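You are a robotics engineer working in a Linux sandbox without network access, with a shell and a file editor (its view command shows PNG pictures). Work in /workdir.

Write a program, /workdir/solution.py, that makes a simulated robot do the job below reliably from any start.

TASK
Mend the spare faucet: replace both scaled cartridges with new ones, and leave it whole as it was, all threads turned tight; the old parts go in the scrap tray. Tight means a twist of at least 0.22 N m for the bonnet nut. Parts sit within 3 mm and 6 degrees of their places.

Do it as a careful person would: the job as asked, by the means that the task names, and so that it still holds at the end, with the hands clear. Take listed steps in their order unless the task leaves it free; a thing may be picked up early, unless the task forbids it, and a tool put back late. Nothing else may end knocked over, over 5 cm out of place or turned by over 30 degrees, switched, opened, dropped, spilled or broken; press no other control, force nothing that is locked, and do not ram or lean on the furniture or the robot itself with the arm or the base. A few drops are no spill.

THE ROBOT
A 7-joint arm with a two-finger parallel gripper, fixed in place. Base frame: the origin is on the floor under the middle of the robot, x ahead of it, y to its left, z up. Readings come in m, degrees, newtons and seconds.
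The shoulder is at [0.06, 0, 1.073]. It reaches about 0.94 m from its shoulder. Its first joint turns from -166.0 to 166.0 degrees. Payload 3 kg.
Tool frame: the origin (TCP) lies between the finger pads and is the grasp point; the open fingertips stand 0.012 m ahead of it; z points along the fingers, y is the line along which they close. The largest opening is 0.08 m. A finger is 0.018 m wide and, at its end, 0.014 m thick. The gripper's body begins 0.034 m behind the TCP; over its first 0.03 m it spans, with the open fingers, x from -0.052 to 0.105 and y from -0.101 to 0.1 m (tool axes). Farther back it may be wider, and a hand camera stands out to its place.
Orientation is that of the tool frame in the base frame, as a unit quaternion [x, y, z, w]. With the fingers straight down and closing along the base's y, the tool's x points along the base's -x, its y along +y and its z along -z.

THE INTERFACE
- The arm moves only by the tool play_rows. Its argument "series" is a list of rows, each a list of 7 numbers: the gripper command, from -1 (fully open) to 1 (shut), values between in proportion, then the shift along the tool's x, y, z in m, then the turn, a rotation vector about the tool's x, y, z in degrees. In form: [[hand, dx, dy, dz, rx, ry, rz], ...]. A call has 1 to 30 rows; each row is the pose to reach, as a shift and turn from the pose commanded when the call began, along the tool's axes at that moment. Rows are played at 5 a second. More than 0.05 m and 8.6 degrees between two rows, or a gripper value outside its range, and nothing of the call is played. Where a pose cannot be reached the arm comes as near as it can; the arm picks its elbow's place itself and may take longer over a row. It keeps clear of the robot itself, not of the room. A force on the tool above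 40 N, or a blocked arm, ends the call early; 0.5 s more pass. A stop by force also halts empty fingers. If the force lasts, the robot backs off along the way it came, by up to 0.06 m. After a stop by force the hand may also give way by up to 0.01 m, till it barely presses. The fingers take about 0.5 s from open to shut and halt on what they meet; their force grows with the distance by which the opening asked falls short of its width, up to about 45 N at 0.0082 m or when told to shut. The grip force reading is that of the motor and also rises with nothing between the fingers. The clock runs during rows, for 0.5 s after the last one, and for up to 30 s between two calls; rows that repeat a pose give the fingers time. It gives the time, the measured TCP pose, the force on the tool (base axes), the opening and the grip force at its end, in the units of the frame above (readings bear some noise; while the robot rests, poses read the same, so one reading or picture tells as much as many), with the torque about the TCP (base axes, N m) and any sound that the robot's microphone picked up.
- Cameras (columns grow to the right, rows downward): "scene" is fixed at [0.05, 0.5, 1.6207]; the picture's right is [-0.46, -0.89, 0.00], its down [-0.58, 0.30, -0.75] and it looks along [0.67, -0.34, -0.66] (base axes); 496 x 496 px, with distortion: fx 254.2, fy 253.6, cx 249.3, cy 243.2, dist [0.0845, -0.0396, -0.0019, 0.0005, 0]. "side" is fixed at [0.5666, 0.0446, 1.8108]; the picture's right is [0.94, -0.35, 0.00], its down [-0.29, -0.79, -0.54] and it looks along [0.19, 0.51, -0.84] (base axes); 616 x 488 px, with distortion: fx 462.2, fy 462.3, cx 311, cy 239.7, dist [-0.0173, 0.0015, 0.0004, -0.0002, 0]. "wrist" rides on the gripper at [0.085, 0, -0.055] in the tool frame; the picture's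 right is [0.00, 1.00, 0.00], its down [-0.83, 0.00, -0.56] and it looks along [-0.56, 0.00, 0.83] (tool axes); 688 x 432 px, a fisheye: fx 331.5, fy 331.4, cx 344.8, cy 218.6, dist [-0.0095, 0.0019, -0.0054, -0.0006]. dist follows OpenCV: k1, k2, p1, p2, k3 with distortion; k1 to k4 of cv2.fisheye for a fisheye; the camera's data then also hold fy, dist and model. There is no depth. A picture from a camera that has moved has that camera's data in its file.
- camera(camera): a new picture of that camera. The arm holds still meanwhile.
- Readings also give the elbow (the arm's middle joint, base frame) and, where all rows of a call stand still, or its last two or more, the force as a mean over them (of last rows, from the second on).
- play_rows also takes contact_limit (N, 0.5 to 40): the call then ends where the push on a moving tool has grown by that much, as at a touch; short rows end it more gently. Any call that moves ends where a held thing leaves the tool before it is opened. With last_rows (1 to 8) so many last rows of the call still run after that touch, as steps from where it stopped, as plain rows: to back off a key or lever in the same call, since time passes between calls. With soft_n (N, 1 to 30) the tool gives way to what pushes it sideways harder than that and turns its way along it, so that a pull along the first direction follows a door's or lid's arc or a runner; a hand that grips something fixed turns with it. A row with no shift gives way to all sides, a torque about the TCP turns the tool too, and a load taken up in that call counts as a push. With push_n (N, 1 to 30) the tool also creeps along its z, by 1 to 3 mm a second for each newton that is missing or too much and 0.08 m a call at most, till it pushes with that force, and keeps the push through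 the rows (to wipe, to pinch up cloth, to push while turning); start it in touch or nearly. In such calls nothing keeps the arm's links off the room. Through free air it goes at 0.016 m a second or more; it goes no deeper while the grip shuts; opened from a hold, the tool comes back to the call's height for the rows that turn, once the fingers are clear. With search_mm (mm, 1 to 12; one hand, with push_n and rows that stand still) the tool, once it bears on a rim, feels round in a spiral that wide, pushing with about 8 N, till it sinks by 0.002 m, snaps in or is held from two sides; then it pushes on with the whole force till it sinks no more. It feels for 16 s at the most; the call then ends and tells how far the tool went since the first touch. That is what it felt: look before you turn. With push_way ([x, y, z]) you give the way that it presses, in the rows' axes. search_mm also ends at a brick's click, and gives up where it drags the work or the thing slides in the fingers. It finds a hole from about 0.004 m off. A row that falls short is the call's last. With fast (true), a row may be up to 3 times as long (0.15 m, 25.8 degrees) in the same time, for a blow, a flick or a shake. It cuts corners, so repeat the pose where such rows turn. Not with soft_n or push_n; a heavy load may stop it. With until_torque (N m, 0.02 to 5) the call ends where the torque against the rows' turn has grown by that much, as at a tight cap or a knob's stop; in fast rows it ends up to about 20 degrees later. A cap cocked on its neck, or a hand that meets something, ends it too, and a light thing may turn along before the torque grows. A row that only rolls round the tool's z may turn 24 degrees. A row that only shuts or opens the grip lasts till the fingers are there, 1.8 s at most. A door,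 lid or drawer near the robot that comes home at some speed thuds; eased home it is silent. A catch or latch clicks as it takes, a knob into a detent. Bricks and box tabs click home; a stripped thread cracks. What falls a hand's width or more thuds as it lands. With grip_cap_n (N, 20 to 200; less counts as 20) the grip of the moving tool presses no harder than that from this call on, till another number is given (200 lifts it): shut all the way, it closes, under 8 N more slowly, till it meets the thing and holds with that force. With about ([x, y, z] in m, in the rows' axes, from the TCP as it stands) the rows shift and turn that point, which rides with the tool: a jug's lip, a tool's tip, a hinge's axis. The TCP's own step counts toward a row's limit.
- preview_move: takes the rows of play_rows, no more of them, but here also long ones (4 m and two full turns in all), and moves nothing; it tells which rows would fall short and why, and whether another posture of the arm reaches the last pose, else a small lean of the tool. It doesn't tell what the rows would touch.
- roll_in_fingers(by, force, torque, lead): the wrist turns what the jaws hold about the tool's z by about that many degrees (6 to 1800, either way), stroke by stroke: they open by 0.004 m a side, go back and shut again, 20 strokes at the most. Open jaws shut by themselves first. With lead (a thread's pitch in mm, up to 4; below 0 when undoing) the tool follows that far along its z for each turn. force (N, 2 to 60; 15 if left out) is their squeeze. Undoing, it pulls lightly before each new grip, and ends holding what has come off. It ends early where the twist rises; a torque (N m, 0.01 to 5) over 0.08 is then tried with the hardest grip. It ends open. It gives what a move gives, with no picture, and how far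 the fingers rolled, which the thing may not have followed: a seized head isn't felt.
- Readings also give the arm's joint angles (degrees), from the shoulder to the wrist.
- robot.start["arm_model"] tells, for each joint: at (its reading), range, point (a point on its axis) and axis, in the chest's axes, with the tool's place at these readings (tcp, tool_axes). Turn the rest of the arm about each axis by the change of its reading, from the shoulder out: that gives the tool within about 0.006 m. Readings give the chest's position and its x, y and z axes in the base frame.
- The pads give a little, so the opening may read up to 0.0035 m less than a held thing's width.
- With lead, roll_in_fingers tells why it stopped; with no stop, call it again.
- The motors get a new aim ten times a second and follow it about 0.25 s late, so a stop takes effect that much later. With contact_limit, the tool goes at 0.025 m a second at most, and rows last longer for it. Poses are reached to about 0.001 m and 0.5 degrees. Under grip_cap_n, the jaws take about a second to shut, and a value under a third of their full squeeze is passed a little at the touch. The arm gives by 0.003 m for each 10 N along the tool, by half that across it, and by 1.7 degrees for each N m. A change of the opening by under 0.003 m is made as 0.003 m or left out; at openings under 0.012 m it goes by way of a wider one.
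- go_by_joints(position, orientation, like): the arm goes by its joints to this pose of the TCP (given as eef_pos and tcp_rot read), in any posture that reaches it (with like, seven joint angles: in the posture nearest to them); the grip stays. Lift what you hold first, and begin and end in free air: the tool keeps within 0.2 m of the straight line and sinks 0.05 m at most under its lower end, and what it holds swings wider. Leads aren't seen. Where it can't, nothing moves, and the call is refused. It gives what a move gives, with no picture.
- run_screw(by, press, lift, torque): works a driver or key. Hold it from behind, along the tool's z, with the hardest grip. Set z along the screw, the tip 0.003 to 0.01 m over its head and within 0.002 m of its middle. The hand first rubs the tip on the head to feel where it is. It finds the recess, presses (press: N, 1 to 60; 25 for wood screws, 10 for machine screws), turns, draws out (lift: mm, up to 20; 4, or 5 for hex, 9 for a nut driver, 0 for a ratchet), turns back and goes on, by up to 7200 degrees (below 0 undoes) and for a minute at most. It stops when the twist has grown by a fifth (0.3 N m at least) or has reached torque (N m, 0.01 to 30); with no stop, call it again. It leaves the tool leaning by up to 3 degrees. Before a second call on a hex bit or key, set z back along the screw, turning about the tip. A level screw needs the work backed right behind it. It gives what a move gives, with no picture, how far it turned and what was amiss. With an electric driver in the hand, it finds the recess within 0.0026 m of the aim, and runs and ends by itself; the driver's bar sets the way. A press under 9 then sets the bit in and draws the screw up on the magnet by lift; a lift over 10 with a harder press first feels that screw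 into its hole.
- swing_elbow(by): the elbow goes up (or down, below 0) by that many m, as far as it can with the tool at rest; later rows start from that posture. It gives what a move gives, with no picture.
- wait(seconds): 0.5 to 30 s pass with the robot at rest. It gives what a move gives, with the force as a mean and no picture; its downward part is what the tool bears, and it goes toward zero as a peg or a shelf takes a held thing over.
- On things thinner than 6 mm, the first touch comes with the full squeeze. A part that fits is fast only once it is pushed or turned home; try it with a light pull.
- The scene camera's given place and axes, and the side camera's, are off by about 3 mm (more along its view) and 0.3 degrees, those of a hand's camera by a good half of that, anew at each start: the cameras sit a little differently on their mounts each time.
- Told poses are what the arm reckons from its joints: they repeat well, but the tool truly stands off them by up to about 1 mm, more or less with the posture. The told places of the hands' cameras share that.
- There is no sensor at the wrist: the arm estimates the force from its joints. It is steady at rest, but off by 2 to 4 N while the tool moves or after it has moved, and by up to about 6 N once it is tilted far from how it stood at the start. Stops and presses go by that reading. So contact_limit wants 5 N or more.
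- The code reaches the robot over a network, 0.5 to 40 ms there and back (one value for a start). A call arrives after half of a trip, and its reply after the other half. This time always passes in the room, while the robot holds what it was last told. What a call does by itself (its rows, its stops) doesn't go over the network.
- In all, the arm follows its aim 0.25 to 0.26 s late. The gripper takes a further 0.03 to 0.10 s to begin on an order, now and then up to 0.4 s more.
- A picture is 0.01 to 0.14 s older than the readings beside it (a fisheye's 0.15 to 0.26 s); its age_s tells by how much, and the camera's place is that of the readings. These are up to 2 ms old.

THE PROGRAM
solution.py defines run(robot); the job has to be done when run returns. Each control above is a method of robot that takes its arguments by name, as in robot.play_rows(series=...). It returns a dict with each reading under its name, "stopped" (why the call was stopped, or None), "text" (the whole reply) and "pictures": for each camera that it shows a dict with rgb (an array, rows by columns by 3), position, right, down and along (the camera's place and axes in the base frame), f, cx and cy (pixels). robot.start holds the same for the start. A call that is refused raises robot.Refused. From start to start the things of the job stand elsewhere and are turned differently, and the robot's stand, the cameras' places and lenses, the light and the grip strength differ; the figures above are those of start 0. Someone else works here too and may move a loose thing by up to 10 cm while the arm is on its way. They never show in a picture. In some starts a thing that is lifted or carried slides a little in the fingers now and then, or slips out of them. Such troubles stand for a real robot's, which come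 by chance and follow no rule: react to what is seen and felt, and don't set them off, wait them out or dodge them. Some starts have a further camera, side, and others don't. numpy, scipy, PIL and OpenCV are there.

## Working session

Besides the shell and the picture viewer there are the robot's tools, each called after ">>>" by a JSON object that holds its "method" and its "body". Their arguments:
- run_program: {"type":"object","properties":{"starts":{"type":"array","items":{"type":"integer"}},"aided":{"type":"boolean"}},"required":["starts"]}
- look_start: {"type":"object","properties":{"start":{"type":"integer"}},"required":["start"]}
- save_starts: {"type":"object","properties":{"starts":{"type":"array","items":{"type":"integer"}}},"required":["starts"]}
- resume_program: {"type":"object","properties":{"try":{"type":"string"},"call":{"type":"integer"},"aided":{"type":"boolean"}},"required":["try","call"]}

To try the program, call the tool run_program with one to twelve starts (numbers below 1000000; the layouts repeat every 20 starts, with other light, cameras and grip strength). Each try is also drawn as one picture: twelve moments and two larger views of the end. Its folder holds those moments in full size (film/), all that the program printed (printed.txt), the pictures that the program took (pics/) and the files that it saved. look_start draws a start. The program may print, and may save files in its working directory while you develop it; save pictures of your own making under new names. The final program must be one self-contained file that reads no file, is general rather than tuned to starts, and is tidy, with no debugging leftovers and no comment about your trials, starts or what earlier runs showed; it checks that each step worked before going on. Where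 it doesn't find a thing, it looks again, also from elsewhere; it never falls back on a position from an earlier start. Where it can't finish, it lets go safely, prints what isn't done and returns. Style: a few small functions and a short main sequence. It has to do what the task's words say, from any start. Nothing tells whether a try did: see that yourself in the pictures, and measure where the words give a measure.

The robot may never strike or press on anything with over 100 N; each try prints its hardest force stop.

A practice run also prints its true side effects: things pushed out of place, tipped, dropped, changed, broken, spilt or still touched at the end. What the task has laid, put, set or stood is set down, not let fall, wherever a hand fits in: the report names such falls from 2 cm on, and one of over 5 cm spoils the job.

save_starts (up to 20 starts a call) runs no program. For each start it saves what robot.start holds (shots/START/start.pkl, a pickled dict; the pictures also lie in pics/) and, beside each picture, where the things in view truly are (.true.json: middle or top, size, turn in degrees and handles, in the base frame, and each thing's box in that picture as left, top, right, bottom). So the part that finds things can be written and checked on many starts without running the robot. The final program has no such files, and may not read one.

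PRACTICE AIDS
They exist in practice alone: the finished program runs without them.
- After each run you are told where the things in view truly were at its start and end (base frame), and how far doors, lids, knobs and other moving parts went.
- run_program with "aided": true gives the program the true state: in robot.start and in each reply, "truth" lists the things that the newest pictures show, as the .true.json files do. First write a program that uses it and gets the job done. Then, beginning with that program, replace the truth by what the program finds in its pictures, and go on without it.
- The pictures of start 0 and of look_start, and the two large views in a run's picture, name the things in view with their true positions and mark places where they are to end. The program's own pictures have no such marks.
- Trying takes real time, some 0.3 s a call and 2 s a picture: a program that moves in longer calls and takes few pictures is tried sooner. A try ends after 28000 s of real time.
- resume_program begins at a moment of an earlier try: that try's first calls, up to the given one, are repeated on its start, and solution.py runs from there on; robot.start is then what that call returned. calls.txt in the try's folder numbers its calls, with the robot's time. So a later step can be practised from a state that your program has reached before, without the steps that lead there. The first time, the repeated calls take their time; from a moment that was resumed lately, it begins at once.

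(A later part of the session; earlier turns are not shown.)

```bash
cd /workdir; ls; wc -l src/*.py; cat src/a_head.py
```

```text
__pycache__
col.py
e1.py
e10.py
e11.py
e12.py
e13.py
e14.py
e15.py
e2.py
e3.py
e4.py
e5.py
e6.py
e7.py
e8.py
e9.py
ed.py
geo.py
kb.py
lg.py
lib0.py
mk.sh
mock.py
moved.py
mx.sh
off.py
pics
prof.py
prof2.py
runs
shots
slides.py
solution.py
src
src_026
src_034
start0
t1.py
t10.py
t11.py
t12.py
t13.py
t14.py
t15.py
t16.py
t17.py
t18.py
t19.py
t2.py
t20.py
t21.py
t22.py
t23.py
t24.py
t25.py
t26.py
t27.py
t28.py
t29.py
t3.py
t4.py
t5.py
t6.py
t7.py
t8.py
t9.py
tile.py
truth.py
v
zoom.py
  120 src/a_head.py
  213 src/b_vision.py
  142 src/c_arm.py
   40 src/d_stereo.py
   42 src/dbg.py
  117 src/e_chart.py
  377 src/f_bench.py
   85 src/g_survey.py
  324 src/h_fitter.py
   37 src/i_main.py
    9 src/x_exp.py
   14 src/x_survey.py
 1520 total
"""Replace both cartridges of the spare faucet, one side after the other."""
from dataclasses import dataclass, replace
from functools import cached_property, partial

import cv2
import numpy as np
from scipy.optimize import least_squares
from scipy.spatial import cKDTree
from scipy.spatial.transform import Rotation

UP = np.array([0.0, 0.0, 1.0])
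MM = 0.001

# Colours as (log red/green, log blue/green) with the spread allowed on each.
RED, BLUE = (1.25, -0.28, 0.55, 0.3), (-0.45, 0.42, 0.35, 0.28)
BRASS, GREEN = (0.36, -1.0, 0.2, 0.5), (-0.1, -0.28, 0.14, 0.2)
ORANGE = (0.73, -0.85, 0.33, 0.6)


class Trouble(Exception):
    """A step did not work out."""


def unit(v):
    return v / (np.linalg.norm(v, axis=-1, keepdims=True) + 1e-12)


def square_to(v, axis):
    """The direction nearest to v that is square to an axis."""
    return unit(v - (v * axis).sum(-1, keepdims=True) * axis)


def pointing(heading, tilt):
    """The direction that leans from straight up toward a heading."""
    heading, tilt = np.broadcast_arrays(np.radians(heading), np.radians(tilt))
    return np.stack([np.sin(tilt) * np.cos(heading), np.sin(tilt) * np.sin(heading), np.cos(tilt)], -1)


def in_batches(function, rows, size=2000):
    return np.concatenate([function(some) for some in np.array_split(rows, len(rows) // size + 1)])


def grid(*axes):
    return np.stack(np.meshgrid(*axes, indexing="ij"), -1).reshape(-1, len(axes))


def span(half, step):
    n = int(np.ceil(half / step - 1e-6))
    return np.arange(-n, n + 1) * step


# ---------------------------------------------------------------- the parts

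@dataclass(frozen=True)
class Shape:
    """A turned part. Lengths are in mm, heights from its lower end.

    Its pose is the place that it rests on (x, y, z), the heading of its top, and its tilt.
    """
    name: str
    drums: tuple        # (radius, low, high) of each cylinder
    holes: tuple        # (radius, height, facing up or down)
    tint: tuple
    core: tuple         # (radius, height) of rings that lie in the tinted stuff
    grip: float         # where the fingers take it
    width: float        # how wide it is there
    seat: float         # its height above the counter when it is fitted

    @property
    def length(self):
        return max(high for _, _, high in self.drums) * MM

    @property
    def radius(self):
        return max(r for r, _, _ in self.drums) * MM

    @property
    def slender(self):
        return self.length > 4 * self.radius

    def rise(self, tilt):
        """How high its middle is above what it rests on."""
        return np.abs(np.cos(np.radians(tilt))) * self.length / 2 + np.abs(np.sin(np.radians(tilt))) * self.radius

    def placed(self, poses):
        """Its lower end and its axis at each pose."""
        axes = pointing(poses[..., 3], poses[..., 4])
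        return poses[..., :3] + self.rise(poses[..., 4:]) * UP - axes * self.length / 2, axes

    @cached_property
    def edges(self):
        """Radius, height, angle, facing and kind (0 rim, 1 hole, 2 flank) of edge points."""
        def ring(r, z, face, kind):
            return [(r * MM, z * MM, a, face, kind) for a in np.linspace(-np.pi, np.pi, int(8 + 1.3 * r), False)]
        points = [p for r, z, face in self.holes for p in ring(r, z, face, 1)]
        for r, low, high in self.drums:
            points += ring(r, low, -1, 0) + ring(r, high, 1, 0)
            points += [(r * MM, z * MM, side, 0, 2) for z in np.arange(low + 2, high, 4.0) for side in (-1, 1)]
        return np.array(points, np.float32).T


STEM = ((6, 36, 43.75), (4, 44, 68.5))
OLD = Shape("scaled cartridge", ((9, 4, 36), *STEM), (), GREEN, ((4, 10), (4, 24), (1, 56)), 57, 8, 46)
NEW = replace(OLD, name="new cartridge", tint=BRASS, drums=(*OLD.drums, (9, 20.6, 21.4), (7, 0, 0.2)))
IN_HOLDER = replace(NEW, drums=((13.25, 2, 18), (9, 23, 36), *STEM), holes=((10.5, 18, 1),), core=((4, 30), (1, 56)))
BOSS = Shape("valve body", ((13.55, 13, 24.25),), ((10.5, 24, 1),), BRASS, ((12, 24),), 0, 0, 46)
NUT = Shape("bonnet nut", ((17.8, 0, 27),), ((6.6, 27, 1), (14, 0, -1)), BRASS, ((13, 26), (13, 12)), 26, 35, 58)
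SLEEVE = Shape("sleeve", ((23.75, 0, 44),), ((6.2, 44, 1), (21, 0, -1)), None, ((15, 12), (15, 40)), 36, 47.5, 46)
KNOB = Shape("knob", ((21.9, 10, 28), (19.3, 30.5, 31.8)), (), None, ((11, 32),), 24, 43.5, 91)
TRIM = Shape("knob and sleeve", ((23.75, 1.5, 46.5), (22, 54.75, 74.5), (19.5, 76.2, 76.8)), ((21, 0, -1),),
             None, ((11, 77),), 47.5, 47, 46)
KNOBS, TRIMS = ([replace(shape, name=f"{side} {shape.name}", tint=tint) for side, tint in (("cold", BLUE), ("hot", RED))]
                for shape in (KNOB, TRIM))
PROBE = Shape("anything", ((6, 0, 16),), (), None, ((4, 8),), 0, 0, 0)
KNOB_SPACING = 0.150
KNOB_HEIGHT = 0.034
HOLDER_FLOOR = 0.006
BOARD_TOP = 0.02
PITCH = 0.002 / 360     # of the nut's thread, for each degree
THREAD = 1080           # degrees from its start to its end
```

```bash
cd /workdir; cat src/b_vision.py src/c_arm.py
```

```text
# ------------------------------------------------------------------- seeing

class View:
    """A picture with its lens, corrected by the camera's mounting error."""

    def __init__(self, picture, mount=np.zeros(6)):
        self.picture = picture
        self.rgb = np.asarray(picture["rgb"], np.float32)
        self.fisheye = picture.get("model") == "fisheye"
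        self.dist = np.array(picture.get("dist", np.zeros(5)), float)
        self.focal = np.array([picture["f"], picture.get("fy", picture["f"])])
        self.centre = np.array([picture["cx"], picture["cy"]])
        self.remount(mount)

    def remount(self, mount):
        axes = np.array([self.picture[k] for k in ("right", "down", "along")], float)
        self.eye = self.picture["position"] + mount[:3] @ axes
        self.axes = Rotation.from_rotvec(mount[3:]).as_matrix() @ axes

    def project(self, points):
        q = (points - self.eye.astype(points.dtype)) @ self.axes.T.astype(points.dtype)
        x, y, z, k = q[..., 0], q[..., 1], q[..., 2], self.dist.tolist()
        r = np.hypot(x, y) + 1e-9
        t = np.minimum(np.arctan2(r, z), 1.5 if self.fisheye else 1.0)
        t = t if self.fisheye else np.tan(t)
        t2 = t * t
        bend = k[0] + t2 * (k[1] + t2 * (k[2] + t2 * k[3] if self.fisheye else k[4]))
        s = t * (1 + t2 * bend) / r
        return np.stack([x * s, y * s], -1) * self.focal.astype(s.dtype) + self.centre.astype(s.dtype)

    def rays(self, pixels):
        lens = np.array([[self.focal[0], 0, self.centre[0]], [0, self.focal[1], self.centre[1]], [0, 0, 1]])
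        undo = cv2.fisheye.undistortPoints if self.fisheye else cv2.undistortPoints
        flat = undo(np.array(pixels, float).reshape(-1, 1, 2), lens, self.dist)[:, 0]
        return np.c_[flat, np.ones(len(flat))] @ self.axes

    def read(self, image, pixels):
        return cv2.remap(image, pixels.astype(np.float32), None, cv2.INTER_LINEAR)

    @cached_property
    def logs(self):
        return np.log(cv2.GaussianBlur(self.rgb, (0, 0), 0.8) + 2)

    @cached_property
    def chroma(self):
        return self.logs[..., ::2] - self.logs[..., 1:2]

    @cached_property
    def sharp(self):
        """Edges as doubled directions, about 1 long on any clear edge."""
        image = cv2.GaussianBlur(np.sqrt(self.rgb / 255 + 0.02), (0, 0), 0.9)
        gx, gy = cv2.Sobel(image, -1, 1, 0) / 8, cv2.Sobel(image, -1, 0, 1) / 8
        xx, yy, xy = (gx * gx).sum(2), (gy * gy).sum(2), (gx * gy).sum(2)
        scale = 2 * cv2.GaussianBlur(xx + yy, (0, 0), 3) + 0.012 ** 2
        return np.dstack([xx - yy, 2 * xy]) / scale[..., None]

    @cached_property
    def soft(self):
        return 2 * cv2.GaussianBlur(self.sharp, (0, 0), 2.0)


def has_tint(chroma, tint):
    return np.hypot(*np.moveaxis((chroma - tint[:2]) / tint[2:], -1, 0)) < 1


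def outline(shape, view, poses):
    """Pixels, directions and visibility of a shape's edge points at many poses."""
    r, z, angle, face, kind = shape.edges
    ends, axes = (v[:, None].astype(np.float32) for v in shape.placed(poses))
    to_eye = view.eye.astype(np.float32) - ends
    near = square_to(to_eye, axes)
    side, away, above = np.cross(axes, near), (to_eye * near).sum(-1), (to_eye * axes).sum(-1)
    angle = np.where(kind == 2, angle * np.arccos(r / np.maximum(away, r)), angle)
    cos, sin = np.cos(angle)[..., None], np.sin(angle)[..., None]
    points = ends + z[:, None] * axes + r[:, None] * (cos * near + sin * side)
    along = np.where((kind == 2)[:, None], axes, cos * side - sin * near)
    pixels = view.project(points)
    seen = (face * (above - z) > 0) | ((kind != 1) & (away * cos[..., 0] > 0.99 * r))
    return pixels, unit(view.project(points + 0.0005 * along) - pixels), seen


def agreement(view, pixels, way, soft=False):
    """About 1 where the picture has an edge that runs the given way, else 0 or less."""
    edge = view.read(view.soft if soft else view.sharp, pixels)
    return edge[..., 0] * (way[..., 1] ** 2 - way[..., 0] ** 2) - 2 * edge[..., 1] * way[..., 0] * way[..., 1]


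def better_half(scores):
    """The mean over the better half of the views: the others may have the thing hidden."""
    return np.sort(scores, 0)[len(scores) // 2:].mean(0)


def edge_match(shape, views, poses, soft=False):
    """How well the pictures' edges follow the shape at each pose: about 0 for none, 1 for all."""
    def score(view, some):
        pixels, way, seen = outline(shape, view, some)
        return (agreement(view, pixels, way, soft) * seen).sum(1) / seen.sum(1)
    return better_half([in_batches(partial(score, view), poses) for view in views])


def read_core(shape, view, image, poses):
    """What an image shows at points inside the shape, at each pose."""
    def read(some):
        ends, axes = shape.placed(some)
        side = pointing(some[:, 3] + 90, 90)
        points = [ends + MM * (z * axes + r * (np.cos(a) * side + np.sin(a) * np.cross(axes, side)))
                  for r, z in shape.core for a in np.arange(6) * np.pi / 3]
        return view.read(image, view.project(np.stack(points, 1)))
    return in_batches(read, poses)


def tint_match(shape, views, poses):
    """The share of the shape that shows its colour, at each pose."""
    return better_half([has_tint(read_core(shape, view, view.chroma, poses), shape.tint).mean(1) for view in views])


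def novelty(shape, views, earlier, poses):
    """The share of the shape that looks different from earlier pictures, at each pose."""
    changes = [read_core(shape, now, now.logs, poses) - read_core(shape, then, then.logs, poses)
               for now, then in zip(views, earlier)]
    return better_half([(np.abs(change).max(2) > 0.15).mean(1) for change in changes])


def blobs(view, tint):
    """Rays through the patches of one colour."""
    mask = has_tint(view.chroma, tint) & (view.rgb.max(2) > 35)
    _, _, stats, middles = cv2.connectedComponentsWithStats(mask.astype(np.uint8))
    middles = middles[1:][stats[1:, cv2.CC_STAT_AREA] > 12]
    return view.rays(middles) if len(middles) else []


def upright(places):
    return np.concatenate([places, 0 * places[..., :2]], -1)


def find_knobs(views):
    """The feet of the cold and the hot knob: a blue and a red cap, level and rightly spaced."""
    pairs = []
    for view in views:
        for blue in blobs(view, BLUE):
            for red in blobs(view, RED):
                rays = np.array([blue / -blue[2], red / -red[2]])
                feet = view.eye + rays * KNOB_SPACING / np.linalg.norm(rays[0] - rays[1]) - KNOB.length * UP
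                if max(blue[2], red[2]) < 0 and slack(upright(feet)).min() > -0.1 and feet[:, 2].min() > 0.7:
                    pairs.append(feet)
    if not pairs:
        return None, 0
    shifts = grid(span(0.009, 0.003), span(0.009, 0.003), [0.0])
    scores = np.zeros((len(views), 2, len(pairs)))
    for v, view in enumerate(views):
        for k, knob in enumerate(KNOBS):
            poses = upright((np.array(pairs)[:, k, None] + shifts).reshape(-1, 3))
            match = tint_match(knob, [view], poses) * edge_match(knob, [view], poses, soft=True)
            scores[v, k] = match.reshape(len(pairs), -1).max(1)
    total = scores.sum(0).min(0)
    return pairs[total.argmax()], total.max()


def climb(score, start, steps, rounds=40):
    """The nearby maximum of a score that takes many points at once."""
    moves = grid(*[[0, -step, step] if step else [0] for step in steps])
    best = np.array(start, float)
    for scale in (1, 0.5, 0.25, 0.125):
        for _ in range(rounds):
            scores = score(best + moves * scale)
            best = best + moves[scores.argmax()] * scale
            if scores.argmax() == 0:
                break
    return best, scores.max()


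def fit(shape, views, pose, reach):
    """The pose near a given one, and at its height, at which a shape matches best; and how well."""
    lying, score = pose[4] == 90, partial(edge_match, shape, views)
    poses = pose + grid(span(reach, 0.001), span(reach, 0.001), [0], span(24 * lying, 8), [0])
    return climb(score, poses[score(poses).argmax()], [0.0005, 0.0005, 0, 2 * lying, 0])


def search(shape, views, poses, likely, play=0.0):
    """The best matches of a shape among the likely ones of many poses, as (pose, match); heights may be off by some play."""
    poses, likely, found = poses[likely > 0.4], likely[likely > 0.4], []
    scores = edge_match(shape, views, poses, soft=True) * likely if len(poses) else []
    while len(poses) and len(found) < 5:
        best = poses[scores.argmax()]
        found.append(climb(partial(edge_match, shape, views), best, [0.002, 0.002, play, 6 * (best[4] == 90), 0]))
        apart = np.linalg.norm((poses - best) / [0.02, 0.02, 0.02, 60, 60], axis=1) > 1
        poses, scores = poses[apart], scores[apart]
    return found


def calibrate(views, feet, rise=None):
    """The wrist camera's mounting error and both knobs' feet, from how the knobs look in many views."""
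    sights = []
    for view in views:
        for k, foot in enumerate(feet):
            seen, match = fit(KNOBS[k], [view], upright(foot), 0.012)
            if match > 0.3 and tint_match(KNOBS[k], [view], seen[None])[0] > 0.6:
                sights.append((view, k, view.project(seen[:3] + 0.031 * UP)))
    if len(sights) < 8:
        raise Trouble("the knobs do not show in enough pictures")

    def errors(x):
        for view in views:
            view.remount(x[:6])
        caps = np.c_[x[6:10].reshape(2, 2), [x[10] + 0.031] * 2]
        known = 0 if rise is None else (x[10] - rise) / 0.0001
        return np.r_[np.concatenate([view.project(caps[k]) - pixel for view, k, pixel in sights]) / 0.5,
                     x[:3] / 0.003, x[3:6] / 0.003, known]
    x = least_squares(errors, np.r_[np.zeros(6), feet[:, :2].ravel(), feet[0, 2]], loss="soft_l1", x_scale=0.001).x
    errors(x)
    return x[:6], np.c_[x[6:10].reshape(2, 2), [x[10]] * 2]


# ------------------------------------------------------------------ the arm

SHOULDER = np.array([0.06, 0.0, 1.073])
UPPER_ARM, FOREARM = 0.3266, 0.3928
FINGERTIP = 0.012
GIVE = 0.0004       # of the arm, for each newton
RISE = np.array([0.0, 0.0, 1.0, 0.0, 0.0])


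def hand_axes(yaw, lean=0.0):
    """The tool's axes as columns. A positive lean raises the camera's side."""
    x, z = -pointing(yaw, lean + 90), -pointing(yaw, lean)
    return np.stack([x, np.cross(z, x), z], -1)


def bearing(at):
    return np.degrees(np.arctan2(at[..., 1], at[..., 0] - SHOULDER[0]))


def wrist(pose):
    """The wrist's place and the forearm's direction from it, with the elbow up."""
    fingers = hand_axes(pose[..., 3], pose[..., 4])[..., 2]
    joint = flange = pose[..., :3] - 0.207 * fingers
    for _ in range(3):
        far = np.linalg.norm(SHOULDER - joint, axis=-1, keepdims=True)
        back = (SHOULDER - joint) / far
        rise = 0.21 + np.arccos(np.clip((far ** 2 + FOREARM ** 2 - UPPER_ARM ** 2) / (2 * FOREARM * far), -1, 1))
        back = np.cos(rise) * back + np.sin(rise) * square_to(UP, back)
        joint = flange + 0.088 * square_to(back, fingers)
    return joint, back


def slack(pose):
    """How much farther the arm could stretch at this pose."""
    return UPPER_ARM + FOREARM - 0.004 - np.linalg.norm(wrist(pose)[0] - SHOULDER, axis=-1)


def supple(pose):
    """Whether the wrist's joints allow this pose."""
    forearm = (hand_axes(pose[..., 3], pose[..., 4]) * wrist(pose)[1][..., None]).sum(-2)
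    twist = (np.degrees(np.arctan2(forearm[..., 1], forearm[..., 0])) + 135) % 360 - 135
    return (np.abs(twist - 45) < 143) & (np.abs(pose[..., 3] - bearing(pose) - twist) < 85) & (forearm[..., 2] > -0.94)


def reachable(pose):
    return (slack(pose) > 0) & supple(pose)


def within_reach(pose):
    """The pose (x, y, z, yaw, lean), drawn in toward the shoulder as far as the arm needs."""
    pose = np.array(pose, float)
    while slack(pose) < 0:
        pose[:3] += 0.001 * square_to(SHOULDER - pose[:3], UP)
    return pose


class Arm:
    """Moves of the hand to poses (x, y, z, yaw, lean), reckoned from its measured pose."""

    def __init__(self, robot):
        self.robot = robot
        self.opening = 0.08
        self.mount = np.zeros(6)
        self.note(robot.start)

    def note(self, reply):
        self.reply = reply
        self.at = np.array(reply["eef_pos"], float)
        self.axes = Rotation.from_quat(reply["tcp_rot"]).as_matrix()
        self.width = reply["grip_width"]
        self.lean = np.degrees(np.arctan2(self.axes[2, 0], -self.axes[2, 2]))
        lowest = bearing(self.at) - reply["joint angles"][6] - 180
        self.yaw = lowest + (np.degrees(np.arctan2(-self.axes[0, 1], self.axes[1, 1])) - lowest) % 360
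        self.pose = np.r_[self.at, self.yaw, self.lean]

    def play(self, rows, **options):
        """Play rows of an opening, a shift and a turn; tells whether the call was stopped."""
        series = [[float(np.clip(1 - row[0] / 0.04, -1, 1)), *map(float, row[1:])] for row in rows]
        self.opening = rows[-1][0]
        self.note(self.robot.play_rows(series=series, **options))
        if "left the tool" in self.reply["text"]:
            raise Trouble("the part slipped out of the fingers")
        return bool(self.reply["stopped"])

    def row(self, pose):
        turn = Rotation.from_matrix(self.axes.T @ hand_axes(*pose[3:]))
        return np.r_[self.opening, (pose[:3] - self.at) @ self.axes, turn.as_rotvec(degrees=True)]

    def go(self, *path, step=0.03, **options):
        """Follow straight lines through poses; tells whether a touch ended the move."""
        poses = []
        for start, end in zip((self.pose, *path), path):
            count = max(np.linalg.norm((end - start)[:3]) / step, np.linalg.norm((end - start)[3:]) / 7.5)
            if count > 0.02 or end is path[-1]:
                poses += [*map(within_reach, np.linspace(start, end, int(count) + 2)[1:])]
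                poses += [poses[-1]] * (1 if end is path[-1] else 2)
        return any(self.play([*map(self.row, poses[i:i + 22])], **options) for i in range(0, len(poses), 22))

    def move(self, *path, **options):
        """A move through free air, which has to arrive."""
        for rest in (path, path[-1:]):
            if self.go(*rest, **options):
                break
            if np.linalg.norm(self.at - within_reach(path[-1])[:3]) < 0.004:
                return
        raise Trouble("the hand was held up on its way")

    def settle(self, pose):
        """Go to a pose close by, exactly."""
        for _ in range(2):
            if (np.abs(self.pose - within_reach(pose)) > [0.0004, 0.0004, 0.003, 2, 0.8]).any():
                self.move(pose, contact_limit=12)

    def press(self, depth, force):
        """Go straight down by a depth, or until the hand bears with a force."""
        self.go(self.pose - (depth + force * GIVE) * RISE, step=0.0012, contact_limit=force)

    def feel_in(self):
        """Feel round in a small spiral under a light push, until what is held sinks."""
        self.play([[self.opening, 0, 0, 0, 0, 0, 0]] * 2, push_n=7, search_mm=3)

    def grip(self, opening):
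        self.play([[opening, 0, 0, 0, 0, 0, 0]])

    def roll(self, angle, sink=0.0, step=22, **options):
        """Turn about the fingers' axis, clockwise from above, going down meanwhile."""
        return self.play([[self.opening, 0, 0, share * sink, 0, 0, share * angle] for share in shares(angle, step)], **options)

    def regrip(self, angle):
        """Let go, turn about the fingers' axis, and shut again."""
        turn = [[self.width + 0.009, 0, 0, 0, 0, 0, share * angle] for share in (0, *shares(angle, 22), 1)]
        self.play([*turn, [0, *turn[-1][1:]]])

    def look(self, camera="wrist"):
        picture = self.robot.camera(camera=camera)["pictures"][camera]
        return View(picture, self.mount) if camera == "wrist" else View(picture)


def shares(angle, step):
    return [*np.linspace(0, 1, int(abs(angle) / step) + 2)[1:], 1]
```

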